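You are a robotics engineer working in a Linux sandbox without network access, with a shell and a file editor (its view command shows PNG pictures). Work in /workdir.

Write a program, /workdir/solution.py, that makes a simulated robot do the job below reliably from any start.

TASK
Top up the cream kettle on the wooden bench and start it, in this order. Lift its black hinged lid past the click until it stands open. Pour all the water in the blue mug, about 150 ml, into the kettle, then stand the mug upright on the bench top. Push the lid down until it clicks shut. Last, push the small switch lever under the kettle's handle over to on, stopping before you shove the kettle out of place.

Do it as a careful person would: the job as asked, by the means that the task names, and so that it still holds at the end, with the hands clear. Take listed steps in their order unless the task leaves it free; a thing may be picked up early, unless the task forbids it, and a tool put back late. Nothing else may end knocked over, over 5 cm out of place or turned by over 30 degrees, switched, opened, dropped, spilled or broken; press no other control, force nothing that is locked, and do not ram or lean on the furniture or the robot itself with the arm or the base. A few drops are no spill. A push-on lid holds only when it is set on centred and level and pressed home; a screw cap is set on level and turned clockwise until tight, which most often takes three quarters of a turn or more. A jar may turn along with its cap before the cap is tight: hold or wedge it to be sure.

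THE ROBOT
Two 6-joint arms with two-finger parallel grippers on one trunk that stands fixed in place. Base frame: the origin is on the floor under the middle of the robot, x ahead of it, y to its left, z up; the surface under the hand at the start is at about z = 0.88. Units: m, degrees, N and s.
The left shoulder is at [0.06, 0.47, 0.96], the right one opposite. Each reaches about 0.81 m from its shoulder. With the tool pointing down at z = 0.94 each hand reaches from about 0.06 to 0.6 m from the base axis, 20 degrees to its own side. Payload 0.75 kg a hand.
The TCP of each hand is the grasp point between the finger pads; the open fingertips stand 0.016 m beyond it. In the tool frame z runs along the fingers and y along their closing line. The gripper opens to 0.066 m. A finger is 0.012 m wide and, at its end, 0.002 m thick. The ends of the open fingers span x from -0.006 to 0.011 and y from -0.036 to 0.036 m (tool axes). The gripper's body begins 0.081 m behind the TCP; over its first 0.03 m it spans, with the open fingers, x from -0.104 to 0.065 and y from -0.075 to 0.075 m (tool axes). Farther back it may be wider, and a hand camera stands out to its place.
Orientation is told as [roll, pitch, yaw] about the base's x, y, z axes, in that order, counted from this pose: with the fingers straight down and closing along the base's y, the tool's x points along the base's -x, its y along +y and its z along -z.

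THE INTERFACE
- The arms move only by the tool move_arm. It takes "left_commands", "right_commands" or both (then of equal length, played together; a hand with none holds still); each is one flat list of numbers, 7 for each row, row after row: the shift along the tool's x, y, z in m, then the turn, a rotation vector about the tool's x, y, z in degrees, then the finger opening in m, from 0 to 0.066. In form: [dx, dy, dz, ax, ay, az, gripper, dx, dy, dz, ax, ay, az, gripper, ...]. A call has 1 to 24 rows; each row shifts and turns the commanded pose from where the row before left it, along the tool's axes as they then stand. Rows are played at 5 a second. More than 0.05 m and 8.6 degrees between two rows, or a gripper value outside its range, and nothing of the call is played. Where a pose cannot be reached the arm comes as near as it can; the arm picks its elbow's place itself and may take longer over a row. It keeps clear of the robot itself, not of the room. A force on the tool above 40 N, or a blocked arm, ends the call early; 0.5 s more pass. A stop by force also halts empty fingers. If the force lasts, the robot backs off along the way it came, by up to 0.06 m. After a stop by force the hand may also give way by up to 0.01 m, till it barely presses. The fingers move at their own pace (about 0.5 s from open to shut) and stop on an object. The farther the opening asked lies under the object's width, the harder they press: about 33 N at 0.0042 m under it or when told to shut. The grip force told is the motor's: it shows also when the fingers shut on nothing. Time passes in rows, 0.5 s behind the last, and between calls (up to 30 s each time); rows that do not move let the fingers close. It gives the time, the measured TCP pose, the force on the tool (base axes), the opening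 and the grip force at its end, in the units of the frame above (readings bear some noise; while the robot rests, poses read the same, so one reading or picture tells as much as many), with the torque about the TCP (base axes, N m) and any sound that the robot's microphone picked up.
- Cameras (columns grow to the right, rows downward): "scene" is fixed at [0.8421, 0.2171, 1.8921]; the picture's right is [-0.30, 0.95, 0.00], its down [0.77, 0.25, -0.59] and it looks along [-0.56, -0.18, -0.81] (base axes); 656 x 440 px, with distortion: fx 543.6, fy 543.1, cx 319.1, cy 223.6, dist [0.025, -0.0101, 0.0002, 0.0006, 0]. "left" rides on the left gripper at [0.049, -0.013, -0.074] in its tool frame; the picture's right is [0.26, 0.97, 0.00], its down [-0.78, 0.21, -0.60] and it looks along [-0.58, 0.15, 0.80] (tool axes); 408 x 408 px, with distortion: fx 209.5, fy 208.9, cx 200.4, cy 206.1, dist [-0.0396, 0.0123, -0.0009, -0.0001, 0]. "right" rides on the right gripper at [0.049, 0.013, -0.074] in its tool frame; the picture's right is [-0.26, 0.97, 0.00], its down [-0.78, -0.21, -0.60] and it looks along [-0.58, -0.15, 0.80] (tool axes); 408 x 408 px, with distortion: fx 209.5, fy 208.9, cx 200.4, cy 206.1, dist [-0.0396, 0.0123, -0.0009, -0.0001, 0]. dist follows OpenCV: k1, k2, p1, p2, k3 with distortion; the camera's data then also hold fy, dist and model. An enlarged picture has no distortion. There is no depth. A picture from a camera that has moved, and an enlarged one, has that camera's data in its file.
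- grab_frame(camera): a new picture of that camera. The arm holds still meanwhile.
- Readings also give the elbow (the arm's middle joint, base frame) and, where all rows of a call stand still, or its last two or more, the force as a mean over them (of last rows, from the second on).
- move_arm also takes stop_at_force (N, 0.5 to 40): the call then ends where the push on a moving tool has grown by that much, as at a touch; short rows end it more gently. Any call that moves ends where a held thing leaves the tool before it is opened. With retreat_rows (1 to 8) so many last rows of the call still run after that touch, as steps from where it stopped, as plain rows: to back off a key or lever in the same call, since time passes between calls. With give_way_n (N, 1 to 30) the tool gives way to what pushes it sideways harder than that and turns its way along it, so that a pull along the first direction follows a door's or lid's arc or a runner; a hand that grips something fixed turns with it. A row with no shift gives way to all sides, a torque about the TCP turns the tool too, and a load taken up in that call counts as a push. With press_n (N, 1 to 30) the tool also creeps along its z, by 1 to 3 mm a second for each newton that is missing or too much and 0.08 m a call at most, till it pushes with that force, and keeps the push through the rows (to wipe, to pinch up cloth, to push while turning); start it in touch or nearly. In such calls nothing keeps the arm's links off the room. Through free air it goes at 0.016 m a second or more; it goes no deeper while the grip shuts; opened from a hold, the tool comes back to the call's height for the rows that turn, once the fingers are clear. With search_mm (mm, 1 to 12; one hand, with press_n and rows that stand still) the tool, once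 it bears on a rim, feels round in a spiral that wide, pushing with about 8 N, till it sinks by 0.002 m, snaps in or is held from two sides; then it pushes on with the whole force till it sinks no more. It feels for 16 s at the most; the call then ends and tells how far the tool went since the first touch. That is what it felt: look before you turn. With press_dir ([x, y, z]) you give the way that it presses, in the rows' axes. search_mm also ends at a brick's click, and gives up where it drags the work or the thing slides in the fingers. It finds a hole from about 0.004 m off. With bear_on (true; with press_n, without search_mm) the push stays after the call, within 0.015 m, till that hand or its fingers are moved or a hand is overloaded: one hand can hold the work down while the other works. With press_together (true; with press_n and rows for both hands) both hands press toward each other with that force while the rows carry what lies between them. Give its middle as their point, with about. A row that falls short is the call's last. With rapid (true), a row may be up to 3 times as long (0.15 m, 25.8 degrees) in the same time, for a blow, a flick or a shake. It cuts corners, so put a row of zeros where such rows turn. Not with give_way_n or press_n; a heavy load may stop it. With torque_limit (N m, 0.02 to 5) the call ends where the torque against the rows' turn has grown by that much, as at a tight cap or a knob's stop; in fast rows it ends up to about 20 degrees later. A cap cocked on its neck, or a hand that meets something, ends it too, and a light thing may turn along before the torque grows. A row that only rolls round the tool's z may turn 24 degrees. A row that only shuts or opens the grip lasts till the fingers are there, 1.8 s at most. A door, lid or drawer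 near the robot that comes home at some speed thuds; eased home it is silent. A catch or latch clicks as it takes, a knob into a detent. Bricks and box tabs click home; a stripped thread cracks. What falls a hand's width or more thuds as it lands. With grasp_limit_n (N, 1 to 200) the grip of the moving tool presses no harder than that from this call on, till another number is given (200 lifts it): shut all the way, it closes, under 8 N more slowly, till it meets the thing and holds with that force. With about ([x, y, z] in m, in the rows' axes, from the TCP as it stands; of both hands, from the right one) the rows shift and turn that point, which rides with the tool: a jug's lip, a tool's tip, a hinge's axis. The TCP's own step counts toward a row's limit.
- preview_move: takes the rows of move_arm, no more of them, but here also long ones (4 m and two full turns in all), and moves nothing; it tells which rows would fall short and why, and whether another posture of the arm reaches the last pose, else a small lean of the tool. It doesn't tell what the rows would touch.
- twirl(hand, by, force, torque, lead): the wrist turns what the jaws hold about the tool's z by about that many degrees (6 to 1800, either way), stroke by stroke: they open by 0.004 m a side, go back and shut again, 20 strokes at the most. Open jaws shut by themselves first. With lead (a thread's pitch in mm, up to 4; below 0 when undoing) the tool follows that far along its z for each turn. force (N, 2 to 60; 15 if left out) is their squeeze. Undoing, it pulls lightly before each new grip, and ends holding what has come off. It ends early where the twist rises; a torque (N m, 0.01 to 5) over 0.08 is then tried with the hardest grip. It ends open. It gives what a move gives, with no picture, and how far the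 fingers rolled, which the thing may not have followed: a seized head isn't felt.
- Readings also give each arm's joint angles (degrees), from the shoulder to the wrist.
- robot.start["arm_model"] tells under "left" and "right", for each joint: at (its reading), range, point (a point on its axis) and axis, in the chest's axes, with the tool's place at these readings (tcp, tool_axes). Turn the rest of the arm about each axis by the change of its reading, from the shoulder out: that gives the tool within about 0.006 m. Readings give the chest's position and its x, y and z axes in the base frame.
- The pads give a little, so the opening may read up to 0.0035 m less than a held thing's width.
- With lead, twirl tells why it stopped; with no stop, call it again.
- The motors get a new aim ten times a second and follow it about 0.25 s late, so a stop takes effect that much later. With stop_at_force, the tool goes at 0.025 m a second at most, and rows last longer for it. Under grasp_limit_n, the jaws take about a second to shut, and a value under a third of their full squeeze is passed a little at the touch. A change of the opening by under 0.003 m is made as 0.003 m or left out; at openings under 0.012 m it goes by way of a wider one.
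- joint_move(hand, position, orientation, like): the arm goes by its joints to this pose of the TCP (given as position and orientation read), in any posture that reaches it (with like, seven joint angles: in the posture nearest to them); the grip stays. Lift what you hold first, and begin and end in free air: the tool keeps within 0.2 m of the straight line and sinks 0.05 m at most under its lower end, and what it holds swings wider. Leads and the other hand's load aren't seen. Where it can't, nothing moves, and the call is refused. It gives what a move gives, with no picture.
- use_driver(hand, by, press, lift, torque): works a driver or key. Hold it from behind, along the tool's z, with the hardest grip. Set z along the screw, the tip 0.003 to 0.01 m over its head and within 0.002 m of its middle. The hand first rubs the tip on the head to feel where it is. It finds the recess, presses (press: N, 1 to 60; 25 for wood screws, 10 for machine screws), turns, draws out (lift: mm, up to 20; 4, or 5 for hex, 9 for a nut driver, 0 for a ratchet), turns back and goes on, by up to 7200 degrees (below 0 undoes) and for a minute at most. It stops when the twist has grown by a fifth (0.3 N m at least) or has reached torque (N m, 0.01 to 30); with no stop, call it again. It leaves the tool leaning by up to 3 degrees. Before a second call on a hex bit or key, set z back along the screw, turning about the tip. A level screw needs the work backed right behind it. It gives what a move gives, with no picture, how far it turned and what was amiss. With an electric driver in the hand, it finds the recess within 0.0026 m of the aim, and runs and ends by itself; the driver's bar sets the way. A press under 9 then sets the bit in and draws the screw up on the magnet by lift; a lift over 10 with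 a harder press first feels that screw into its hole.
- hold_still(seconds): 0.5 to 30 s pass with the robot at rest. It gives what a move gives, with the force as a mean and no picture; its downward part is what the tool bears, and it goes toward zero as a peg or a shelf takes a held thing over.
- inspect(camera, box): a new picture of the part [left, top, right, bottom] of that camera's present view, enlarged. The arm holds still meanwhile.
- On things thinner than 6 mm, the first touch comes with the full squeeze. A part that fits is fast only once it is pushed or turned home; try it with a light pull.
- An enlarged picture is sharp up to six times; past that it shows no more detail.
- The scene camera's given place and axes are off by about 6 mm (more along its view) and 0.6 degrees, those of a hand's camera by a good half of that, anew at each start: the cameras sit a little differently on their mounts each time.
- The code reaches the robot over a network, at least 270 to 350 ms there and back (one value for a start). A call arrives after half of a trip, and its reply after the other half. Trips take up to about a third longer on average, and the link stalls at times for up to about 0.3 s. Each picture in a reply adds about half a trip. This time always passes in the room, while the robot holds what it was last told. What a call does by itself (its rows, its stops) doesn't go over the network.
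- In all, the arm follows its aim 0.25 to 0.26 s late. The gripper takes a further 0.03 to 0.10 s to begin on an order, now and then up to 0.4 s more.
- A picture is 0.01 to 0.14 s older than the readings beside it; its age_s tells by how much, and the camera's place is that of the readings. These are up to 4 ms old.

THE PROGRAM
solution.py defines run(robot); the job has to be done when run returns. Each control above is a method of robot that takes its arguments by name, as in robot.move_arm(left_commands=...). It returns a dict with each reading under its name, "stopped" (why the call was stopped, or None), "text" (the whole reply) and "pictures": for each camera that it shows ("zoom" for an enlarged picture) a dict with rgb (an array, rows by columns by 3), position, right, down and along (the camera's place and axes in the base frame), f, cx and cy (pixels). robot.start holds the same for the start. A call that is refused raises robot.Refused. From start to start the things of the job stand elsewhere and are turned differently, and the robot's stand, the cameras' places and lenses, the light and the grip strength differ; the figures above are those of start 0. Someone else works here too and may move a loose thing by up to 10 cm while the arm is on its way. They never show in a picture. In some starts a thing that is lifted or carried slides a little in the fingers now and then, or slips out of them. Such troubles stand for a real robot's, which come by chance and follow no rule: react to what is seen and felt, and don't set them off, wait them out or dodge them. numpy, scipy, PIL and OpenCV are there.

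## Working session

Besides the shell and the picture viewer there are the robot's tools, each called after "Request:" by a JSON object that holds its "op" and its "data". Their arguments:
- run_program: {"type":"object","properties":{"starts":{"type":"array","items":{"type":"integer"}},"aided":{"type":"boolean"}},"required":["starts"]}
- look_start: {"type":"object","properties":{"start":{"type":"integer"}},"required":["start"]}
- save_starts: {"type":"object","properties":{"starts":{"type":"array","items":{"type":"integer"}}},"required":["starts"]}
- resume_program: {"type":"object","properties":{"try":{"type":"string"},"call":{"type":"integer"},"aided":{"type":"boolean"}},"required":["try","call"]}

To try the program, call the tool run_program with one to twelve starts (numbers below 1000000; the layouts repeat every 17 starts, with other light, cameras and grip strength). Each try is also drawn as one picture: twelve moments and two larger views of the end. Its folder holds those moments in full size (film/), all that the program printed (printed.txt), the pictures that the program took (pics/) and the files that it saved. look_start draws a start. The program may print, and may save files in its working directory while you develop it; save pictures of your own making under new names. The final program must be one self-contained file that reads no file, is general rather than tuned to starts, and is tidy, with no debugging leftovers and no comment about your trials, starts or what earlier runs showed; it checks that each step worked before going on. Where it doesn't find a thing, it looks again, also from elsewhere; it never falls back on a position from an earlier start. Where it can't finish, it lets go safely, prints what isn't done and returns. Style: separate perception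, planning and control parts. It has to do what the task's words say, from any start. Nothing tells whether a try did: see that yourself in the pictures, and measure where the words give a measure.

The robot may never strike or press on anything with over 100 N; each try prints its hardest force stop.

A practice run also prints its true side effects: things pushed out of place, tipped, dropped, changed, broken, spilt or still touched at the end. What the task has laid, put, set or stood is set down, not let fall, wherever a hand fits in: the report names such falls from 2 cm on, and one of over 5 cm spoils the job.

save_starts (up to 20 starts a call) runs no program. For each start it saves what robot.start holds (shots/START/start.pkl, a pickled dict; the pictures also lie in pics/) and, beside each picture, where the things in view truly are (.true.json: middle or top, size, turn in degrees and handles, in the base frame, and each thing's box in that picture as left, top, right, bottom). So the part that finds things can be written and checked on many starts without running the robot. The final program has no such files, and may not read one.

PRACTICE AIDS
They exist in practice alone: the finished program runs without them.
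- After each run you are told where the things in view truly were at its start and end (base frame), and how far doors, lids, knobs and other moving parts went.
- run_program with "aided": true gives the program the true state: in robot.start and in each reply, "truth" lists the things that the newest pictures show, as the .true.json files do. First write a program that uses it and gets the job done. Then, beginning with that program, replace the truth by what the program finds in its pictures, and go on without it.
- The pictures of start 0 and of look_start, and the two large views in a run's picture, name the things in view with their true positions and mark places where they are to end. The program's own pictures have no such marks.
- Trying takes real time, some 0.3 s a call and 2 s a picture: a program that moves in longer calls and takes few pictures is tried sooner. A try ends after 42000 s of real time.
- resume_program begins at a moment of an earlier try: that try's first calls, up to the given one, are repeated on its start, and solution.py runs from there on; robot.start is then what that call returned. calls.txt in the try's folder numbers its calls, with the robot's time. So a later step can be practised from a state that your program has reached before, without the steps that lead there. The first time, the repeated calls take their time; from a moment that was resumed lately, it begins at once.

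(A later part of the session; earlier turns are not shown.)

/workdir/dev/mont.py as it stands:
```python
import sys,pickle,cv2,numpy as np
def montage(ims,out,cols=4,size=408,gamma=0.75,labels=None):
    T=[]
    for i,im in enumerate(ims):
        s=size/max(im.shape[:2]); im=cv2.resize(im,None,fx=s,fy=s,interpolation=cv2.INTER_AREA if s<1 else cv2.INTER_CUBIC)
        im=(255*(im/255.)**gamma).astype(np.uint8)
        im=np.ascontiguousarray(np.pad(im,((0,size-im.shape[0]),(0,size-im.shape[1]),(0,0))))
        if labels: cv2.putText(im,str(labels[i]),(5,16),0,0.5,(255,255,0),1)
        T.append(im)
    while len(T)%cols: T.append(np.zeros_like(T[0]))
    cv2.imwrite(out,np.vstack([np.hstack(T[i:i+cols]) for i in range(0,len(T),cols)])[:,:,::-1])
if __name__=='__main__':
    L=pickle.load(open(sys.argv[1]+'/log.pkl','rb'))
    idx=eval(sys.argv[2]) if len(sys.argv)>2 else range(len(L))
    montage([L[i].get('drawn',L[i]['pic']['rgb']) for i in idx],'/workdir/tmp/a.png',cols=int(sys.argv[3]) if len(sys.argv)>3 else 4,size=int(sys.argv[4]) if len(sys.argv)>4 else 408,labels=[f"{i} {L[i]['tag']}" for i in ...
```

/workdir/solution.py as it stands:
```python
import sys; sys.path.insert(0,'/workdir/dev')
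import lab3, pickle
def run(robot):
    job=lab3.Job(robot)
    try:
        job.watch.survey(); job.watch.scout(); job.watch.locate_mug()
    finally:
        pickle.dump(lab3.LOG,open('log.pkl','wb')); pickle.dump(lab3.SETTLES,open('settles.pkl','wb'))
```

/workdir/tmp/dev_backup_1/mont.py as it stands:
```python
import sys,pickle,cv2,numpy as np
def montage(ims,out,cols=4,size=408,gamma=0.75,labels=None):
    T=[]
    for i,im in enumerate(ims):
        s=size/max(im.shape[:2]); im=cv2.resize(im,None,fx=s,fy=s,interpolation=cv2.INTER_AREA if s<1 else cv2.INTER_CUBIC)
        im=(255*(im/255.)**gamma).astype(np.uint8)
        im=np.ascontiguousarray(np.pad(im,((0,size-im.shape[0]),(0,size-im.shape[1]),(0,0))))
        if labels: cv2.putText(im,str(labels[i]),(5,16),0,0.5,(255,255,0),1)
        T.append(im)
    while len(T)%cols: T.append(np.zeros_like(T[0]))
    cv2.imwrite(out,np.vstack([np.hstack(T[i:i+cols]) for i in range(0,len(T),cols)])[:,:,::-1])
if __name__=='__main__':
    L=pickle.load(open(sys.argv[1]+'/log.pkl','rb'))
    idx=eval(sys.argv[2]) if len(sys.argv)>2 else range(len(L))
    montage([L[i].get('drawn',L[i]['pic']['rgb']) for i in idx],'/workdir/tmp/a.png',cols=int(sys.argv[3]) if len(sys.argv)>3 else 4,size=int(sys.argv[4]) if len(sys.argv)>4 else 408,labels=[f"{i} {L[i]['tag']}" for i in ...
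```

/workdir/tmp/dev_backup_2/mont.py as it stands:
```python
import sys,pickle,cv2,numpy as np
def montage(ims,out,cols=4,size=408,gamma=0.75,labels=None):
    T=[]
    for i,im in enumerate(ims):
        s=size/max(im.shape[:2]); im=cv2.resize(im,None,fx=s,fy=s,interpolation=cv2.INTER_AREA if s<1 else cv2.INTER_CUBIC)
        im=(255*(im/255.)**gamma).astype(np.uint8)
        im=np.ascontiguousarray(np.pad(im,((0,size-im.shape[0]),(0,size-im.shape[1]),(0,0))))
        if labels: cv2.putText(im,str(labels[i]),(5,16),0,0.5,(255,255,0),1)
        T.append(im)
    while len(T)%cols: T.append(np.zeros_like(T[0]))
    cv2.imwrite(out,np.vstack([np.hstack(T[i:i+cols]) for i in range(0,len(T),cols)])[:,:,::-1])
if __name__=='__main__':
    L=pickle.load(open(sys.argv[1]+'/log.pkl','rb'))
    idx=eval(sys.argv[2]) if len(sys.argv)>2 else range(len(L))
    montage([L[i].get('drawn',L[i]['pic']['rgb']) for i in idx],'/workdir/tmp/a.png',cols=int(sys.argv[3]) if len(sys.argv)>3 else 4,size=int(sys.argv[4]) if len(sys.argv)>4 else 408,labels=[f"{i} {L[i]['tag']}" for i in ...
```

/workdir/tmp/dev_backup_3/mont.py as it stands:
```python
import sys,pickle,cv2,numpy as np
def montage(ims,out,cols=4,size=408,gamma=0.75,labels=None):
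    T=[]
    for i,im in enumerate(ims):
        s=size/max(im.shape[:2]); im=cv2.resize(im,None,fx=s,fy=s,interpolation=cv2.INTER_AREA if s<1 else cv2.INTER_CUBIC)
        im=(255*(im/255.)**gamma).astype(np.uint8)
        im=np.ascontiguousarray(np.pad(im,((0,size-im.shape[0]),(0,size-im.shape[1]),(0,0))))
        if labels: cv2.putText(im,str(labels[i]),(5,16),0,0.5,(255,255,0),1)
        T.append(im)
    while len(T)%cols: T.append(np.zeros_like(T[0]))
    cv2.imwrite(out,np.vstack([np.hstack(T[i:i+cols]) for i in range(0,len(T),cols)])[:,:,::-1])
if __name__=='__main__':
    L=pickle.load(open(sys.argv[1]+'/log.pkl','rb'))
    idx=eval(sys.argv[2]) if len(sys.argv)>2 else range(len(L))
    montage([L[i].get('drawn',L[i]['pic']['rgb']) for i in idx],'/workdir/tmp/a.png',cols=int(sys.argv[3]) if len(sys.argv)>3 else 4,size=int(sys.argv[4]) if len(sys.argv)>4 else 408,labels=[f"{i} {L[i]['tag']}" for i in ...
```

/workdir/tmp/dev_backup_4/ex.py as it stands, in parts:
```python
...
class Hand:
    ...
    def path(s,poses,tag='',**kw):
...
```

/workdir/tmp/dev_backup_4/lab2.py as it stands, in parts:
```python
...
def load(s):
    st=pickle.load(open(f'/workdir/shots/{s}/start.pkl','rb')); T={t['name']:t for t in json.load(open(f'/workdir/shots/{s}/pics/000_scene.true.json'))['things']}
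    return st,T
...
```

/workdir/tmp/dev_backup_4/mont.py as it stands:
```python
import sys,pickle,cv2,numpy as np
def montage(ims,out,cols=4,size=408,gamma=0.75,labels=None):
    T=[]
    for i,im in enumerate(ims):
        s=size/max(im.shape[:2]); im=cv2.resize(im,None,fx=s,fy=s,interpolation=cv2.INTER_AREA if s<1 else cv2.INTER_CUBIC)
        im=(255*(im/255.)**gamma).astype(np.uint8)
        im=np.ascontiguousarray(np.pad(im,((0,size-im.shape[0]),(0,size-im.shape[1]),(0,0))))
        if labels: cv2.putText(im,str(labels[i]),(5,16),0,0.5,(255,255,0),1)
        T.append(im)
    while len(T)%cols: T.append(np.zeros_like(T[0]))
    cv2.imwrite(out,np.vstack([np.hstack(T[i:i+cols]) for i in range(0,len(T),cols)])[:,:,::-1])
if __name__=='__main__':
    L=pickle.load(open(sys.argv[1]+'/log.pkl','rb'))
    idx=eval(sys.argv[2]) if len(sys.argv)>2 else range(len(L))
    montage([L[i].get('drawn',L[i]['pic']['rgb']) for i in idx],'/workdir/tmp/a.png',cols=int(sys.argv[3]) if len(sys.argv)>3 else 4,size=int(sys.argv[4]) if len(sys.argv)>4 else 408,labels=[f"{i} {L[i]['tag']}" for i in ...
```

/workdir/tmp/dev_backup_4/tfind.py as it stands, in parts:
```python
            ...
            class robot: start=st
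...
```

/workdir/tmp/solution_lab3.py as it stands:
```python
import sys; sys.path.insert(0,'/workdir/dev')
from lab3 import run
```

View /workdir/tmp/a.png

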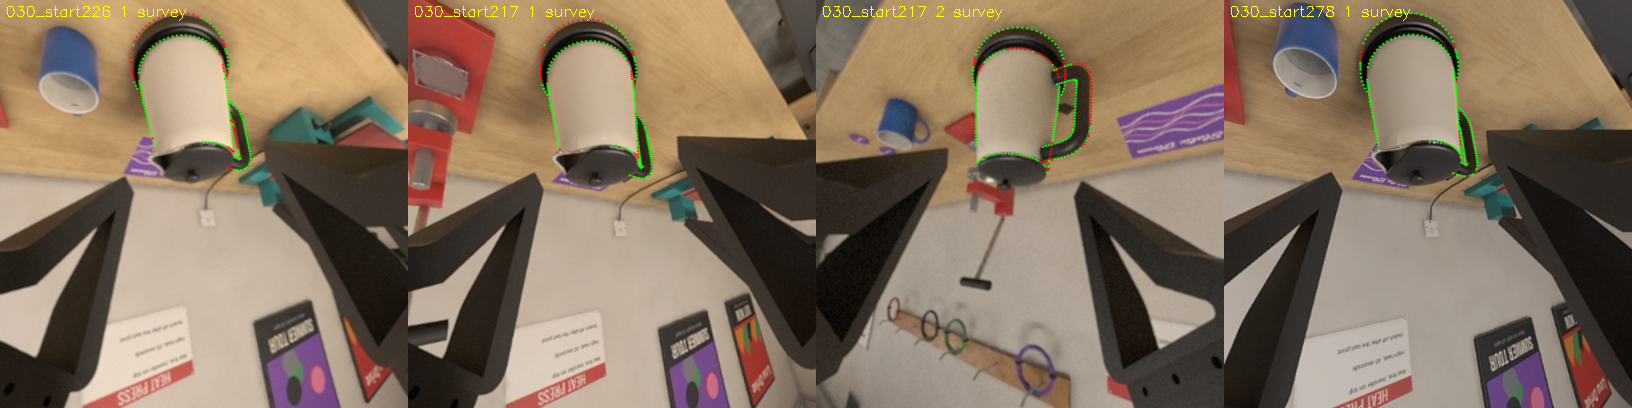

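```bash
cd /workdir; cp tmp/solution_lab3.py solution.py; cat tmp/faults.json
```

```text
{}
```

Request:
{"op": "run_program", "data": {"starts": [18,226,218,231,211,255], "aided": true}}

```text
start 18: the program ran to its end; ended at 226 s after 136 calls; force stops 0; side effects: none; picture: runs/031_start18/film.png
truly, at the start (base frame, m): kettle lid middle [0.399, -0.095, 1.095], turned to -0.0 degrees (shut 0.0, open 82.0); mug middle [0.366, -0.346, 0.927], turned -22.0 degrees; kettle middle [0.4, -0.067, 0.994], turned 90.0 degrees; merchandise bench top [0.565, -0.4, 0.88], turned -90.0 degrees; kettle switch middle [0.497, -0.043, 0.918], turned to -0.0 degrees (shut 0.0, open 14.0); heat press heat knob middle [0.35, 0.427, 0.932], turned to 0.0 degrees (shut 0.0, open 270.0); heat press power switch middle [0.356, 0.377, 0.934], turned to -12.0 degrees (shut -12.0, open 12.0); badge press ram middle [0.515, -0.35, 1.027], slid to -0.0 (shut 0.0, open 0.078); heat press lid middle [0.529, 0.65, 1.217], turned to 55.0 degrees (shut -1.0, open 55.0); badge press lever middle [0.571, -0.35, 1.255], turned to -0.0 degrees (shut 0.0, open 60.0); badge blank middle [0.3, -0.678, 0.882], turned -90.0 degrees; badge blank middle [0.39, -0.678, 0.882], turned -90.0 degrees; badge blank middle [0.48, -0.678, 0.882], turned -90.0 degrees
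truly, at the end (base frame, m): kettle lid middle [0.401, -0.097, 1.095], turned to -0.0 degrees (shut 0.0, open 82.0); mug middle [0.365, -0.344, 0.927], turned -19.0 degrees; kettle middle [0.404, -0.069, 0.994], turned 87.0 degrees; merchandise bench top [0.565, -0.4, 0.88], turned -90.0 degrees; kettle switch middle [0.5, -0.051, 0.909], turned to 14.0 degrees (shut 0.0, open 14.0); badge press ram middle [0.515, -0.35, 1.027], slid to -0.0 (shut 0.0, open 0.078); badge press lever middle [0.571, -0.35, 1.255], turned to -0.0 degrees (shut 0.0, open 60.0); kettle base middle [0.4, -0.098, 0.891], turned 90.0 degrees; heat press power switch middle [0.356, 0.377, 0.934], turned to -12.0 degrees (shut -12.0, open 12.0)
truly, parts that move: kettle lid turns from 0 (shut) to 82 (open) degrees: -0 at the start, -0 to 82 on the way, -0 at the end; kettle switch turns from 0 (shut) to 14 (open) degrees: -0 at the start, -0 to 14 on the way, 14 at the end; heat press heat knob turns from 0 (shut) to 270 (open) degrees: 0 at the start, 0 to 0 on the way, 0 at the end; heat press power switch turns from -12 (shut) to 12 (open) degrees: -12 at the start, -12 to -12 on the way, -12 at the end; badge press ram slides from 0 (shut) to 78 (open) mm: -0 at the start, -0 to -0 on the way, -0 at the end; heat press lid turns from -1 (shut) to 55 (open) degrees: 55 at the start, 55 to 55 on the way, 55 at the end; badge press lever turns from 0 (shut) to 60 (open) degrees: -0 at the start, -0 to -0 on the way, -0 at the end
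   ! unlatch_lid left 34.5 stopped in row 1 (left hand): the held thing left the tool; the commanded pose is now the measured o
open_lid: stopped in row 1 (left hand): the held thing left the tool; the commanded pose is now the measured one
Done.

start 226: the program ran to its end; ended at 188 s after 109 calls; force stops 0; side effects: none; picture: runs/031_start226/film.png
truly, at the start (base frame, m): kettle lid middle [0.399, -0.095, 1.095], turned to -0.0 degrees (shut 0.0, open 82.0); mug middle [0.463, -0.272, 0.927], turned 11.0 degrees; kettle middle [0.4, -0.067, 0.994], turned 90.0 degrees; merchandise bench top [0.565, -0.5, 0.88], turned -90.0 degrees; kettle switch middle [0.497, -0.043, 0.918], turned to -0.0 degrees (shut 0.0, open 14.0); heat press lid middle [0.529, 0.55, 1.217], turned to 55.0 degrees (shut -1.0, open 55.0); badge press ram middle [0.515, -0.45, 1.027], slid to -0.0 (shut 0.0, open 0.078); heat press heat knob middle [0.35, 0.327, 0.932], turned to 0.0 degrees (shut 0.0, open 270.0); badge press lever middle [0.571, -0.45, 1.255], turned to -0.0 degrees (shut 0.0, open 60.0); heat press power switch middle [0.356, 0.277, 0.934], turned to -12.0 degrees (shut -12.0, open 12.0); badge blank middle [0.3, -0.678, 0.882], turned -90.0 degrees; badge blank middle [0.39, -0.678, 0.882], turned -90.0 degrees; badge blank middle [0.48, -0.678, 0.882], turned -90.0 degrees
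truly, at the end (base frame, m): kettle lid middle [0.403, -0.092, 1.095], turned to -0.0 degrees (shut 0.0, open 82.0); mug middle [0.464, -0.273, 0.927], turned 12.0 degrees; kettle middle [0.403, -0.064, 0.994], turned 92.0 degrees; kettle switch middle [0.497, -0.037, 0.909], turned to 14.0 degrees (shut 0.0, open 14.0); heat press power switch middle [0.356, 0.277, 0.934], turned to -12.0 degrees (shut -12.0, open 12.0); heat press heat knob middle [0.35, 0.327, 0.932], turned to 0.0 degrees (shut 0.0, open 270.0); kettle base middle [0.4, -0.098, 0.891], turned 90.0 degrees; badge press ram middle [0.515, -0.45, 1.027], slid to -0.0 (shut 0.0, open 0.078); badge press lever middle [0.571, -0.45, 1.255], turned to -0.0 degrees (shut 0.0, open 60.0)
truly, parts that move: kettle lid turns from 0 (shut) to 82 (open) degrees: -0 at the start, -0 to 82 on the way, -0 at the end; kettle switch turns from 0 (shut) to 14 (open) degrees: -0 at the start, -0 to 14 on the way, 14 at the end; heat press lid turns from -1 (shut) to 55 (open) degrees: 55 at the start, 55 to 55 on the way, 55 at the end; badge press ram slides from 0 (shut) to 78 (open) mm: -0 at the start, -0 to -0 on the way, -0 at the end; heat press heat knob turns from 0 (shut) to 270 (open) degrees: 0 at the start, 0 to 0 on the way, 0 at the end; badge press lever turns from 0 (shut) to 60 (open) degrees: -0 at the start, -0 to -0 on the way, -0 at the end; heat press power switch turns from -12 (shut) to 12 (open) degrees: -12 at the start, -12 to -12 on the way, -12 at the end
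Done.

start 218: the program ran to its end; ended at 202 s after 115 calls; force stops 0; side effects: none; picture: runs/031_start218/film.png
truly, at the start (base frame, m): kettle lid middle [0.501, 0.003, 1.095], turned to -0.0 degrees (shut 0.0, open 82.0); mug middle [0.579, -0.194, 0.927], turned -95.0 degrees; kettle middle [0.502, 0.031, 0.994], turned 90.0 degrees; merchandise bench top [0.615, -0.45, 0.88], turned -90.0 degrees; kettle switch middle [0.599, 0.055, 0.918], turned to -0.0 degrees (shut 0.0, open 14.0); heat press heat knob middle [0.4, 0.377, 0.932], turned to 0.0 degrees (shut 0.0, open 270.0); heat press power switch middle [0.406, 0.327, 0.934], turned to -12.0 degrees (shut -12.0, open 12.0); badge press ram middle [0.565, -0.4, 1.027], slid to -0.0 (shut 0.0, open 0.078); heat press lid middle [0.579, 0.6, 1.217], turned to 55.0 degrees (shut -1.0, open 55.0); badge blank middle [0.402, -0.58, 0.882], turned -90.0 degrees; badge press lever middle [0.621, -0.4, 1.255], turned to -0.0 degrees (shut 0.0, open 60.0); badge blank middle [0.492, -0.58, 0.882], turned -90.0 degrees; badge blank middle [0.582, -0.58, 0.882], turned -90.0 degrees
truly, at the end (base frame, m): kettle lid middle [0.496, 0.003, 1.095], turned to -0.0 degrees (shut 0.0, open 82.0); mug middle [0.577, -0.196, 0.927], turned -93.0 degrees; kettle middle [0.499, 0.031, 0.994], turned 86.0 degrees; kettle switch middle [0.596, 0.048, 0.909], turned to 14.0 degrees (shut 0.0, open 14.0); heat press power switch middle [0.406, 0.327, 0.934], turned to -12.0 degrees (shut -12.0, open 12.0); heat press heat knob middle [0.4, 0.377, 0.932], turned to 0.0 degrees (shut 0.0, open 270.0); kettle base middle [0.502, 0.0, 0.891], turned 90.0 degrees; badge press lever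 middle [0.621, -0.4, 1.255], turned to -0.0 degrees (shut 0.0, open 60.0); badge press ram middle [0.565, -0.4, 1.027], slid to -0.0 (shut 0.0, open 0.078)
truly, parts that move: kettle lid turns from 0 (shut) to 82 (open) degrees: -0 at the start, -0 to 82 on the way, -0 at the end; kettle switch turns from 0 (shut) to 14 (open) degrees: -0 at the start, -0 to 14 on the way, 14 at the end; heat press heat knob turns from 0 (shut) to 270 (open) degrees: 0 at the start, 0 to 0 on the way, 0 at the end; heat press power switch turns from -12 (shut) to 12 (open) degrees: -12 at the start, -12 to -12 on the way, -12 at the end; badge press ram slides from 0 (shut) to 78 (open) mm: -0 at the start, -0 to -0 on the way, -0 at the end; heat press lid turns from -1 (shut) to 55 (open) degrees: 55 at the start, 55 to 55 on the way, 55 at the end; badge press lever turns from 0 (shut) to 60 (open) degrees: -0 at the start, -0 to -0 on the way, -0 at the end
Done.

start 231: the program ran to its end; ended at 231 s after 131 calls; force stops 0; side effects: none; picture: runs/031_start231/film.png
truly, at the start (base frame, m): kettle lid middle [0.449, -0.019, 1.095], turned to -0.0 degrees (shut 0.0, open 82.0); mug middle [0.378, -0.323, 0.927], turned 154.0 degrees; kettle middle [0.45, 0.009, 0.994], turned 90.0 degrees; merchandise bench top [0.615, -0.4, 0.88], turned -90.0 degrees; kettle switch middle [0.547, 0.033, 0.918], turned to -0.0 degrees (shut 0.0, open 14.0); heat press heat knob middle [0.4, 0.427, 0.932], turned to 0.0 degrees (shut 0.0, open 270.0); badge blank middle [0.35, -0.602, 0.882], turned -90.0 degrees; badge press ram middle [0.565, -0.35, 1.027], slid to -0.0 (shut 0.0, open 0.078); heat press lid middle [0.579, 0.65, 1.217], turned to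 55.0 degrees (shut -1.0, open 55.0); badge blank middle [0.44, -0.602, 0.882], turned -90.0 degrees; badge press lever middle [0.621, -0.35, 1.255], turned to -0.0 degrees (shut 0.0, open 60.0); badge blank middle [0.53, -0.602, 0.882], turned -90.0 degrees
truly, at the end (base frame, m): kettle lid middle [0.449, -0.019, 1.095], turned to -0.0 degrees (shut 0.0, open 82.0); mug middle [0.379, -0.321, 0.927], turned 152.0 degrees; kettle middle [0.45, 0.009, 0.994], turned 90.0 degrees; kettle switch middle [0.546, 0.032, 0.909], turned to 14.0 degrees (shut 0.0, open 14.0); heat press power switch middle [0.406, 0.377, 0.934], turned to -12.0 degrees (shut -12.0, open 12.0); kettle base middle [0.45, -0.022, 0.891], turned 90.0 degrees; badge press ram middle [0.565, -0.35, 1.027], slid to -0.0 (shut 0.0, open 0.078); badge press lever middle [0.621, -0.35, 1.255], turned to -0.0 degrees (shut 0.0, open 60.0); heat press heat knob middle [0.4, 0.427, 0.932], turned to 0.0 degrees (shut 0.0, open 270.0)
truly, parts that move: kettle lid turns from 0 (shut) to 82 (open) degrees: -0 at the start, -0 to 81.9 on the way, -0 at the end; kettle switch turns from 0 (shut) to 14 (open) degrees: -0 at the start, -0 to 14 on the way, 14 at the end; heat press heat knob turns from 0 (shut) to 270 (open) degrees: 0 at the start, 0 to 0 on the way, 0 at the end; badge press ram slides from 0 (shut) to 78 (open) mm: -0 at the start, -0 to -0 on the way, -0 at the end; heat press lid turns from -1 (shut) to 55 (open) degrees: 55 at the start, 55 to 55 on the way, 55 at the end; badge press lever turns from 0 (shut) to 60 (open) degrees: -0 at the start, -0 to -0 on the way, -0 at the end; heat press power switch turns from -12 (shut) to 12 (open) degrees: -12 at the start, -12 to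 -12 on the way, -12 at the end
   ! unlatch_lid left 34.6 stopped in row 1 (left hand): the held thing left the tool; the commanded pose is now the measured o
open_lid: stopped in row 1 (left hand): the held thing left the tool; the commanded pose is now the measured one
   ! holding_knob left 75.6 stopped in row 1 (left hand): the held thing left the tool; the commanded pose is now the measured o
open_lid: stopped in row 1 (left hand): the held thing left the tool; the commanded pose is now the measured one
Done.

start 211: the program ran to its end; ended at 195 s after 107 calls; force stops 0; side effects: none; picture: runs/031_start211/film.png
truly, at the start (base frame, m): kettle lid middle [0.449, -0.071, 1.095], turned to -0.0 degrees (shut 0.0, open 82.0); mug middle [0.329, -0.343, 0.927], turned 73.0 degrees; kettle middle [0.45, -0.043, 0.994], turned 90.0 degrees; merchandise bench top [0.615, -0.35, 0.88], turned -90.0 degrees; kettle switch middle [0.547, -0.019, 0.918], turned to -0.0 degrees (shut 0.0, open 14.0); heat press heat knob middle [0.4, 0.477, 0.932], turned to 0.0 degrees (shut 0.0, open 270.0); heat press power switch middle [0.406, 0.427, 0.934], turned to -12.0 degrees (shut -12.0, open 12.0); badge blank middle [0.35, -0.654, 0.882], turned -90.0 degrees; badge press ram middle [0.565, -0.3, 1.027], slid to -0.0 (shut 0.0, open 0.078); badge blank middle [0.44, -0.654, 0.882], turned -90.0 degrees; heat press lid middle [0.579, 0.7, 1.217], turned to 55.0 degrees (shut -1.0, open 55.0); badge press lever middle [0.621, -0.3, 1.255], turned to -0.0 degrees (shut 0.0, open 60.0); badge blank middle [0.53, -0.654, 0.882], turned -90.0 degrees
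truly, at the end (base frame, m): kettle lid middle [0.449, -0.069, 1.095], turned to -0.0 degrees (shut 0.0, open 82.0); mug middle [0.328, -0.342, 0.927], turned 72.0 degrees; kettle middle [0.45, -0.041, 0.994], turned 88.0 degrees; merchandise bench top [0.615, -0.35, 0.88], turned -90.0 degrees; kettle switch middle [0.546, -0.02, 0.909], turned to 14.0 degrees (shut 0.0, open 14.0); badge press ram middle [0.565, -0.3, 1.027], slid to -0.0 (shut 0.0, open 0.078); badge press lever middle [0.621, -0.3, 1.255], turned to -0.0 degrees (shut 0.0, open 60.0); kettle base middle [0.45, -0.074, 0.891], turned 90.0 degrees
truly, parts that move: kettle lid turns from 0 (shut) to 82 (open) degrees: -0 at the start, -0 to 82 on the way, -0 at the end; kettle switch turns from 0 (shut) to 14 (open) degrees: -0 at the start, -0 to 14 on the way, 14 at the end; heat press heat knob turns from 0 (shut) to 270 (open) degrees: 0 at the start, 0 to 0 on the way, 0 at the end; heat press power switch turns from -12 (shut) to 12 (open) degrees: -12 at the start, -12 to -12 on the way, -12 at the end; badge press ram slides from 0 (shut) to 78 (open) mm: -0 at the start, -0 to -0 on the way, -0 at the end; heat press lid turns from -1 (shut) to 55 (open) degrees: 55 at the start, 55 to 55 on the way, 55 at the end; badge press lever turns from 0 (shut) to 60 (open) degrees: -0 at the start, -0 to -0 on the way, -0 at the end
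Done.

start 255: the program ran to its end; ended at 193 s after 110 calls; force stops 0; side effects: none; picture: runs/031_start255/film.png
truly, at the start (base frame, m): kettle lid middle [0.449, -0.105, 1.095], turned to -0.0 degrees (shut 0.0, open 82.0); mug middle [0.369, -0.327, 0.927], turned -95.0 degrees; kettle middle [0.45, -0.077, 0.994], turned 90.0 degrees; merchandise bench top [0.615, -0.4, 0.88], turned -90.0 degrees; kettle switch middle [0.547, -0.053, 0.918], turned to -0.0 degrees (shut 0.0, open 14.0); heat press heat knob middle [0.4, 0.427, 0.932], turned to 0.0 degrees (shut 0.0, open 270.0); heat press power switch middle [0.406, 0.377, 0.934], turned to -12.0 degrees (shut -12.0, open 12.0); badge press ram middle [0.565, -0.35, 1.027], slid to -0.0 (shut 0.0, open 0.078); heat press lid middle [0.579, 0.65, 1.217], turned to 55.0 degrees (shut -1.0, open 55.0); badge press lever middle [0.621, -0.35, 1.255], turned to -0.0 degrees (shut 0.0, open 60.0); badge blank middle [0.35, -0.688, 0.882], turned -90.0 degrees; badge blank middle [0.44, -0.688, 0.882], turned -90.0 degrees; badge blank middle [0.53, -0.688, 0.882], turned -90.0 degrees
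truly, at the end (base frame, m): kettle lid middle [0.446, -0.101, 1.095], turned to -0.0 degrees (shut 0.0, open 82.0); mug middle [0.365, -0.332, 0.927], turned -102.0 degrees; kettle middle [0.448, -0.073, 0.994], turned 87.0 degrees; merchandise bench top [0.615, -0.4, 0.88], turned -90.0 degrees; kettle switch middle [0.544, -0.055, 0.909], turned to 14.0 degrees (shut 0.0, open 14.0); badge press ram middle [0.565, -0.35, 1.027], slid to -0.0 (shut 0.0, open 0.078); badge press lever middle [0.621, -0.35, 1.255], turned to -0.0 degrees (shut 0.0, open 60.0); kettle base middle [0.45, -0.108, 0.891], turned 90.0 degrees; heat press power switch middle [0.406, 0.377, 0.934], turned to -12.0 degrees (shut -12.0, open 12.0)
truly, parts that move: kettle lid turns from 0 (shut) to 82 (open) degrees: -0 at the start, -0 to 82 on the way, -0 at the end; kettle switch turns from 0 (shut) to 14 (open) degrees: -0 at the start, -0 to 14 on the way, 14 at the end; heat press heat knob turns from 0 (shut) to 270 (open) degrees: 0 at the start, 0 to 0 on the way, 0 at the end; heat press power switch turns from -12 (shut) to 12 (open) degrees: -12 at the start, -12 to -12 on the way, -12 at the end; badge press ram slides from 0 (shut) to 78 (open) mm: -0 at the start, -0 to -0 on the way, -0 at the end; heat press lid turns from -1 (shut) to 55 (open) degrees: 55 at the start, 55 to 55 on the way, 55 at the end; badge press lever turns from 0 (shut) to 60 (open) degrees: -0 at the start, -0 to -0 on the way, -0 at the end
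Done.
```

```bash
cd /workdir; python3 dev/summ.py 031; for s in 18 231; do echo == $s; grep -n "holding_knob\|unlatch\|push_to_click\|find kettle\|survey" runs/031_start$s/trace.txt | cut -c1-150 | head -34; done; grep -h "unlatch_lid l 2.5\|push_to_click l 2.0" runs/0{18,19,25,31}_*/trace.txt | awk '{print $NF}' | tr '\n' ' '
```

```text
== 18
1:-1 find kettle (array([ 394.4, -113. ]), np.float64(89.5)) true (array([400., -98.]), 90.0, -0.0)
3:0 find kettle (array([416.4, -97.7]), np.float64(92.6)) true (array([400., -98.]), 90.0, -0.0)
4:1 8.3 survey r sup 0.76 162 shift 31.9 4.5 
5:2 8.3 survey l sup 0.76 208 shift 10.7 3.4 
10:5 22.9 holding_knob l sup 0.71 130 shift 1.9 1.1 
11:6 25.5 holding_knob l sup 0.44 46 shift 5.3 0.5 
12:    push unlatch_lid l 2.5 off [-0.1 -0.2  0. ] F [ -1   0 -13] g 0.0181
13:    push unlatch_lid l 4.0 off [-0.1 -0.1  0.2] F [ -6  11 -21] g 0.0181
14:    push unlatch_lid l 5.5 off [0.1 0.1 0.9] F [ -2   3 -18] g 0.0181
15:   ! unlatch_lid left 34.5 stopped in row 1 (left hand): the held thing left the tool; the commanded pose is now the measured o
16:7 find kettle (array([ 395.4, -108.3]), np.float64(90.1)) true (array([400.5, -98. ]), 89.0, 2.9)
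17:8 46.3 survey r sup 0.68 159 shift 3.1 1.0 
18:9 46.3 survey l sup 0.75 204 shift 2.4 0.4 
23:12 60.5 holding_knob l sup 0.70 128 shift 1.5 1.2 
24:13 64.2 holding_knob l sup 0.43 39 shift 6.3 0.8 
25:    push unlatch_lid l 2.5 off [0.3 0.3 2.1] F [ -7  10 -15] g 0.0222
26:    push unlatch_lid l 4.0 off [0.7 0.4 3.6] F [ -6   6 -13] g 0.0222
27:    push unlatch_lid l 5.5 off [2.8 1.4 9. ] F [  0   1 -10] g 0.0218
28:14 find kettle (array([ 397.7, -106.7]), np.float64(86.2)) true (array([400.8, -96.9]), 86.0, 82.0)
29:15 87.1 survey r sup 0.78 174 shift 2.5 1.0 
30:16 87.1 survey l sup 0.74 200 shift 5.4 0.4 
51:29 find kettle (array([ 397.7, -106.9]), np.float64(86.0)) true (array([400.8, -96.9]), 86.0, 82.0)
52:30 160.1 survey r sup 0.82 182 shift 1.5 0.6 
53:31 160.1 survey l sup 0.77 210 shift 0.8 0.2 
55:32 164.2 holding_knob l sup 0.62 133 shift 4.8 0.9 
56:33 168.1 holding_knob l sup 0.68 67 shift 9.8 1.1 
57:    push push_to_click l 2.0 off [ 0.1 -0.4 -0.4] F [-2  8  3] g 0.0204
58:    push push_to_click l 4.0 off [ 0.1 -0.4 -0.6] F [ 4 -6 12] g 0.0204
59:    push push_to_click l 6.0 off [-0.1 -0.3 -1.1] F [-4  7  9] g 0.0204
60:   ! push_to_click left 180.0  heard: click
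61:    push push_to_click l 8.0 off [-0.1 -0.8 -3.4] F [ 4 -6 16] g 0.0204
62:34 find kettle (array([ 397.4, -102.8]), np.float64(87.5)) true (array([ 402.4, -100. ]), 87.0, -0.0)
63:35 188.9 survey r sup 0.72 161 shift 2.1 0.8 
64:36 188.9 survey l sup 0.73 199 shift 1.8 0.5 
== 231
1:-1 find kettle (array([442.6, -34.3]), np.float64(91.1)) true (array([450., -22.]), 90.0, -0.0)
3:0 find kettle (array([463.6, -37.1]), np.float64(88.3)) true (array([450., -22.]), 90.0, -0.0)
4:1 8.3 survey r sup 0.90 215 shift 12.4 2.3 
5:2 8.3 survey l sup 0.80 219 shift 12.1 2.9 
10:5 23.1 holding_knob l sup 0.82 147 shift 0.7 1.5 
11:6 26.1 holding_knob l sup 0.65 68 shift 3.8 0.8 
12:    push unlatch_lid l 2.5 off [0.2 0.2 0.4] F [ -7   8 -18] g 0.0195
13:    push unlatch_lid l 4.0 off [0.2 0.4 0.7] F [ -3   3 -18] g 0.0191
14:    push unlatch_lid l 5.5 off [0.3 0.4 1. ] F [ -6   8 -20] g 0.0191
15:   ! unlatch_lid left 34.6 stopped in row 1 (left hand): the held thing left the tool; the commanded pose is now the measured o
16:7 find kettle (array([442.2, -31.5]), np.float64(90.4)) true (array([450.5, -22. ]), 89.0, 2.9)
17:8 46.7 survey r sup 0.91 217 shift 1.7 0.5 
18:9 46.7 survey l sup 0.76 208 shift 1.6 0.5 
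23:12 61.7 holding_knob l sup 0.72 134 shift 1.5 1.3 
24:13 64.5 holding_knob l sup 0.57 60 shift 4.4 1.3 
25:    push unlatch_lid l 2.5 off [0.5 1.5 5. ] F [-2  2 -9] g 0.0211
26:    push unlatch_lid l 4.0 off [1.3 2.2 9.1] F [ -2   2 -10] g 0.0203
27:   ! holding_knob left 75.6 stopped in row 1 (left hand): the held thing left the tool; the commanded pose is now the measured o
28:14 find kettle (array([440.2, -25.5]), np.float64(90.0)) true (array([449.5, -21. ]), 89.0, 81.7)
29:15 83.9 survey r sup 0.87 208 shift 1.2 0.8 
30:16 83.9 survey l sup 0.74 202 shift 6.0 0.6 
51:29 find kettle (array([440.7, -25.4]), np.float64(90.1)) true (array([449.5, -21. ]), 89.0, 81.7)
52:30 162.5 survey r sup 0.88 211 shift 1.0 0.5 
53:31 162.5 survey l sup 0.77 209 shift 1.2 0.1 
55:32 167.2 holding_knob l sup 0.60 130 shift 2.8 0.7 
56:33 171.4 holding_knob l sup 0.61 63 shift 7.8 0.9 
57:    push push_to_click l 2.0 off [-0.3 -0.6 -1.5] F [-5  5  4] g 0.0203
58:    push push_to_click l 4.0 off [-0.3 -0.8 -2. ] F [-2  2  8] g 0.0203
59:    push push_to_click l 6.0 off [-0.1 -1.  -2.5] F [ 6 -6 19] g 0.0203
60:    push push_to_click l 8.0 off [-0.2 -1.1 -2.9] F [ 3 -4 18] g 0.0203
61:   ! push_to_click left 185.0  heard: click
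62:    push push_to_click l 11.0 off [-0.1 -1.9 -5.5] F [ 4 -7 22] g 0.0203
63:34 find kettle (array([436.7, -22.7]), np.float64(91.6)) true (array([450., -22.]), 90.0, -0.0)
64:35 194.1 survey r sup 0.84 202 shift 2.1 0.8 
0.0225 0.0206 0.0229 0.0209 0.0229 0.0229 0.0226 0.0209 0.023 0.0209 0.023 0.0229 0.0227 0.0208 0.0228 0.0228 0.0227 0.0207 0.0227 0.0209 0.0229 0.0229 0.0228 0.0205 0.0189 0.0185 0.0196 0.0228 0.0226 0.0206 0.0226 0.0229 0.0228 0.0207 0.023 0.023 0.0227 0.0212 0.0181 0.0222 0.0204 0.0229 0.0207 0.0228 0.0209 0.0227 0.0227 0.0195 0.0211 0.0203 0.0229 0.0206 Traceback (most recent call last):
  File "/workdir/dev/summ.py", line 11, in <module>
    H=[l for l in T if ' held ' in l]; dips=[int(re.search(r'dip (-?\d+)',l)[1]) for l in H]; dep=[float(re.search(r'depth (-?[\d.]+)',l)[1]) for l in H]
                                                 ~~~~~~~~~~~~~~~~~~~~~~~~~~~^^^
TypeError: 'NoneType' object is not subscriptable
```

```bash
cd /workdir; sed -i "s/H=\[l for l in T if ' held ' in l\]/H=[l for l in T if ' held ' in l and 'dip' in l]/" dev/summ.py; python3 dev/summ.py 031; sed -n 10,28p runs/031_start18/calls.txt | cut -c1-140; sed -n 10,28p runs/031_start231/calls.txt | cut -c1-100;  sed -n 12,26p runs/031_start226/calls.txt | cut -c1-100; cat dev/showims.py
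```

```text
031_start18 kettle 3.1 4 | sup sv 0.68/159 rim 0.60/71 knob 0.43/39 mug 0.95/103 held 0.78/33 sw 0.46/31 | dip 48-49 depth 18-19 err 4 | F 5.5 5.5 8.0 3.0 read 30
031_start211 kettle 2.3 2 | sup sv 0.81/210 rim 0.80/104 knob 0.61/61 mug 0.96/110 held 0.90/61 sw 0.58/40 | dip 47-49 depth 18-19 err 7 | F 5.5 6.0 3.0 read 30
031_start218 kettle 5.2 4 | sup sv 0.73/165 rim 0.75/95 knob 0.67/78 mug 0.84/94 held 0.58/31 sw 0.53/57 | dip 49-50 depth 19-21 err 8 | F 8.5 11.0 1.5 read 35
031_start226 kettle 5.1 2 | sup sv 0.70/167 rim 0.77/94 knob 0.63/67 mug 0.90/103 held 0.84/42 sw 0.58/48 | dip 50-51 depth 19-20 err 13 | F 7.0 6.0 3.0 read 26
031_start231 kettle 1.1 1 | sup sv 0.73/201 rim 0.63/74 knob 0.57/60 mug 0.94/97 held 0.81/58 sw 0.48/38 | dip 43-49 depth 15-18 err 9 | F 5.5 4.0 11.0 4.5 read 27
031_start255 kettle 5.4 3 | sup sv 0.76/184 rim 0.78/106 knob 0.62/71 mug 0.95/106 held 0.81/61 sw 0.58/42 | dip 55-62 depth 14-18 err 6 | F 7.0 11.0 3.0 read 30
10 17.7 s move_arm
11 19.3 s move_arm
12 20.4 s move_arm
13 22.9 s move_arm
14 23.2 s grab_frame
15 25.5 s move_arm
16 25.9 s grab_frame
17 27.6 s move_arm
18 29.4 s move_arm
19 30.5 s move_arm
20 31.5 s move_arm
21 32.7 s move_arm
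22 34.5 s move_arm
23 35.5 s move_arm
24 37.0 s move_arm
25 39.0 s move_arm
26 41.9 s move_arm
27 44.3 s move_arm
28 46.3 s move_arm
10 17.9 s move_arm
11 19.6 s move_arm
12 20.7 s move_arm
13 23.1 s move_arm
14 23.5 s grab_frame
15 26.1 s move_arm
16 26.5 s grab_frame
17 28.1 s move_arm
18 29.6 s move_arm
19 30.7 s move_arm
20 31.8 s move_arm
21 32.9 s move_arm
22 34.6 s move_arm
23 35.8 s move_arm
24 37.3 s move_arm
25 39.2 s move_arm
26 42.1 s move_arm
27 44.6 s move_arm
28 46.7 s move_arm
12 21.1 s move_arm
13 23.4 s move_arm
14 23.8 s grab_frame
15 26.4 s move_arm
16 26.7 s grab_frame
17 28.3 s move_arm
18 29.3 s move_arm
19 30.8 s move_arm
20 31.9 s move_arm
21 33.0 s move_arm
22 34.1 s move_arm
23 35.3 s move_arm
24 39.5 s move_arm
25 40.5 s move_arm
26 41.9 s move_arm
import sys,pickle,glob; sys.path.insert(0,'/workdir/dev')
from mont import montage
ims=[];lab=[]
for p in sys.argv[3:]:
    for d in sorted(glob.glob(f'/workdir/runs/{p}*/ims.pkl')):
        a,b=pickle.load(open(d,'rb')); ims+=a; lab+=[p+' '+x for x in b]
montage(ims,'/workdir/tmp/a.png',cols=int(sys.argv[1]),size=int(sys.argv[2]),labels=lab)
```

```bash
cd /workdir; cat > solution.py <<'E'
import pickle
def run(robot):
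    ims=[robot.grab_frame(camera=c)['pictures'][c]['rgb'] for c in ('left','right')]
    pickle.dump((ims,['l %.4f'%robot.start['left_grip_width'],'r']),open('ims.pkl','wb'))
E
```

```text
(no output)
```

Request:
{"op": "resume_program", "data": {"try": "031_start18", "call": 18, "aided": true}}

```text
start 18: the program ran to its end; ended at 31 s after 2 calls; force stops 0; side effects: kettle lid is still touched; kettle is still touched; picture: runs/032_start18/film.png
truly, at the start (base frame, m): kettle lid middle [0.399, -0.095, 1.095], turned to -0.0 degrees (shut 0.0, open 82.0); mug middle [0.366, -0.346, 0.927], turned -22.0 degrees; kettle middle [0.4, -0.067, 0.994], turned 90.0 degrees; merchandise bench top [0.565, -0.4, 0.88], turned -90.0 degrees; kettle switch middle [0.497, -0.043, 0.918], turned to -0.0 degrees (shut 0.0, open 14.0); heat press heat knob middle [0.35, 0.427, 0.932], turned to 0.0 degrees (shut 0.0, open 270.0); heat press power switch middle [0.356, 0.377, 0.934], turned to -12.0 degrees (shut -12.0, open 12.0); badge press ram middle [0.515, -0.35, 1.027], slid to -0.0 (shut 0.0, open 0.078); heat press lid middle [0.529, 0.65, 1.217], turned to 55.0 degrees (shut -1.0, open 55.0); badge press lever middle [0.571, -0.35, 1.255], turned to -0.0 degrees (shut 0.0, open 60.0); badge blank middle [0.3, -0.678, 0.882], turned -90.0 degrees; badge blank middle [0.39, -0.678, 0.882], turned -90.0 degrees; badge blank middle [0.48, -0.678, 0.882], turned -90.0 degrees
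truly, at the end (base frame, m): kettle lid middle [0.399, -0.095, 1.095], turned to -0.0 degrees (shut 0.0, open 82.0); mug middle [0.366, -0.346, 0.927], turned -22.0 degrees; kettle middle [0.4, -0.067, 0.994], turned 90.0 degrees; kettle switch middle [0.496, -0.043, 0.918], turned to 0.0 degrees (shut 0.0, open 14.0); kettle base middle [0.4, -0.098, 0.891], turned 90.0 degrees; badge press ram middle [0.515, -0.35, 1.027], slid to -0.0 (shut 0.0, open 0.078); badge press lever middle [0.571, -0.35, 1.255], turned to -0.0 degrees (shut 0.0, open 60.0)
truly, parts that move: kettle lid turns from 0 (shut) to 82 (open) degrees: -0 at the start, -0 to -0 on the way, -0 at the end; kettle switch turns from 0 (shut) to 14 (open) degrees: -0 at the start, -0 to -0 on the way, 0 at the end; heat press heat knob turns from 0 (shut) to 270 (open) degrees: 0 at the start, 0 to 0 on the way, 0 at the end; heat press power switch turns from -12 (shut) to 12 (open) degrees: -12 at the start, -12 to -12 on the way, -12 at the end; badge press ram slides from 0 (shut) to 78 (open) mm: -0 at the start, -0 to -0 on the way, -0 at the end; heat press lid turns from -1 (shut) to 55 (open) degrees: 55 at the start, 55 to 55 on the way, 55 at the end; badge press lever turns from 0 (shut) to 60 (open) degrees: -0 at the start, -0 to -0 on the way, -0 at the end
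```

Request:
{"op": "resume_program", "data": {"try": "031_start231", "call": 18, "aided": true}}

```text
start 231: the program ran to its end; ended at 31 s after 2 calls; force stops 0; side effects: kettle lid is still touched; kettle is still touched; picture: runs/033_start231/film.png
truly, at the start (base frame, m): kettle lid middle [0.449, -0.019, 1.095], turned to -0.0 degrees (shut 0.0, open 82.0); mug middle [0.378, -0.323, 0.927], turned 154.0 degrees; kettle middle [0.45, 0.009, 0.994], turned 90.0 degrees; merchandise bench top [0.615, -0.4, 0.88], turned -90.0 degrees; kettle switch middle [0.547, 0.033, 0.918], turned to -0.0 degrees (shut 0.0, open 14.0); heat press heat knob middle [0.4, 0.427, 0.932], turned to 0.0 degrees (shut 0.0, open 270.0); badge blank middle [0.35, -0.602, 0.882], turned -90.0 degrees; badge press ram middle [0.565, -0.35, 1.027], slid to -0.0 (shut 0.0, open 0.078); heat press lid middle [0.579, 0.65, 1.217], turned to 55.0 degrees (shut -1.0, open 55.0); badge blank middle [0.44, -0.602, 0.882], turned -90.0 degrees; badge press lever middle [0.621, -0.35, 1.255], turned to -0.0 degrees (shut 0.0, open 60.0); badge blank middle [0.53, -0.602, 0.882], turned -90.0 degrees
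truly, at the end (base frame, m): kettle lid middle [0.449, -0.019, 1.095], turned to -0.0 degrees (shut 0.0, open 82.0); mug middle [0.378, -0.323, 0.927], turned 154.0 degrees; kettle middle [0.45, 0.009, 0.994], turned 90.0 degrees; kettle switch middle [0.547, 0.033, 0.918], turned to 0.0 degrees (shut 0.0, open 14.0); kettle base middle [0.45, -0.022, 0.892], turned 90.0 degrees; badge press ram middle [0.565, -0.35, 1.027], slid to -0.0 (shut 0.0, open 0.078); badge press lever middle [0.621, -0.35, 1.255], turned to -0.0 degrees (shut 0.0, open 60.0)
truly, parts that move: kettle lid turns from 0 (shut) to 82 (open) degrees: -0 at the start, -0 to -0 on the way, -0 at the end; kettle switch turns from 0 (shut) to 14 (open) degrees: -0 at the start, -0 to -0 on the way, 0 at the end; heat press heat knob turns from 0 (shut) to 270 (open) degrees: 0 at the start, 0 to 0 on the way, 0 at the end; badge press ram slides from 0 (shut) to 78 (open) mm: -0 at the start, -0 to -0 on the way, -0 at the end; heat press lid turns from -1 (shut) to 55 (open) degrees: 55 at the start, 55 to 55 on the way, 55 at the end; badge press lever turns from 0 (shut) to 60 (open) degrees: -0 at the start, -0 to -0 on the way, -0 at the end
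```

Request:
{"op": "resume_program", "data": {"try": "031_start226", "call": 19, "aided": true}}

```text
start 226: the program ran to its end; ended at 32 s after 2 calls; force stops 0; side effects: kettle lid is still touched; kettle is still touched; picture: runs/034_start226/film.png
truly, at the start (base frame, m): kettle lid middle [0.399, -0.095, 1.095], turned to -0.0 degrees (shut 0.0, open 82.0); mug middle [0.463, -0.272, 0.927], turned 11.0 degrees; kettle middle [0.4, -0.067, 0.994], turned 90.0 degrees; merchandise bench top [0.565, -0.5, 0.88], turned -90.0 degrees; kettle switch middle [0.497, -0.043, 0.918], turned to -0.0 degrees (shut 0.0, open 14.0); heat press lid middle [0.529, 0.55, 1.217], turned to 55.0 degrees (shut -1.0, open 55.0); badge press ram middle [0.515, -0.45, 1.027], slid to -0.0 (shut 0.0, open 0.078); heat press heat knob middle [0.35, 0.327, 0.932], turned to 0.0 degrees (shut 0.0, open 270.0); badge press lever middle [0.571, -0.45, 1.255], turned to -0.0 degrees (shut 0.0, open 60.0); heat press power switch middle [0.356, 0.277, 0.934], turned to -12.0 degrees (shut -12.0, open 12.0); badge blank middle [0.3, -0.678, 0.882], turned -90.0 degrees; badge blank middle [0.39, -0.678, 0.882], turned -90.0 degrees; badge blank middle [0.48, -0.678, 0.882], turned -90.0 degrees
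truly, at the end (base frame, m): kettle lid middle [0.399, -0.095, 1.095], turned to -0.0 degrees (shut 0.0, open 82.0); mug middle [0.463, -0.272, 0.927], turned 11.0 degrees; kettle middle [0.4, -0.067, 0.994], turned 90.0 degrees; kettle switch middle [0.497, -0.043, 0.918], turned to 0.0 degrees (shut 0.0, open 14.0); kettle base middle [0.4, -0.098, 0.892], turned 90.0 degrees; badge press lever middle [0.571, -0.45, 1.255], turned to -0.0 degrees (shut 0.0, open 60.0); transfer sheet middle [0.75, 0.02, 0.88], its own corners [[0.63, 0.14, 0.881], [0.63, -0.1, 0.88], [0.87, -0.1, 0.881], [0.87, 0.14, 0.88]], 100% lying open
truly, parts that move: kettle lid turns from 0 (shut) to 82 (open) degrees: -0 at the start, -0 to -0 on the way, -0 at the end; kettle switch turns from 0 (shut) to 14 (open) degrees: -0 at the start, -0 to -0 on the way, 0 at the end; heat press lid turns from -1 (shut) to 55 (open) degrees: 55 at the start, 55 to 55 on the way, 55 at the end; badge press ram slides from 0 (shut) to 78 (open) mm: -0 at the start, -0 to -0 on the way, -0 at the end; heat press heat knob turns from 0 (shut) to 270 (open) degrees: 0 at the start, 0 to 0 on the way, 0 at the end; badge press lever turns from 0 (shut) to 60 (open) degrees: -0 at the start, -0 to -0 on the way, -0 at the end; heat press power switch turns from -12 (shut) to 12 (open) degrees: -12 at the start, -12 to -12 on the way, -12 at the end
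```

```bash
cd /workdir; python3 - <<'E'
import sys,pickle; sys.path.insert(0,'/workdir/dev')
from mont import montage
ims=[];lab=[]
for r,o in (('032_start18','031_start18'),('033_start231','031_start231'),('034_start226','031_start226')):
    a,b=pickle.load(open(f'runs/{r}/ims.pkl','rb')); L=pickle.load(open(f'runs/{o}/log.pkl','rb'))
    ims+=[L[6]['drawn'][:330,120:450],a[0][90:250,130:290],a[1][60:260,150:350]]; lab+=[r]+b
montage(ims,'/workdir/tmp/a.png',cols=3,size=400,labels=lab,gamma=0.55)
E
```

```text
(no output)
```

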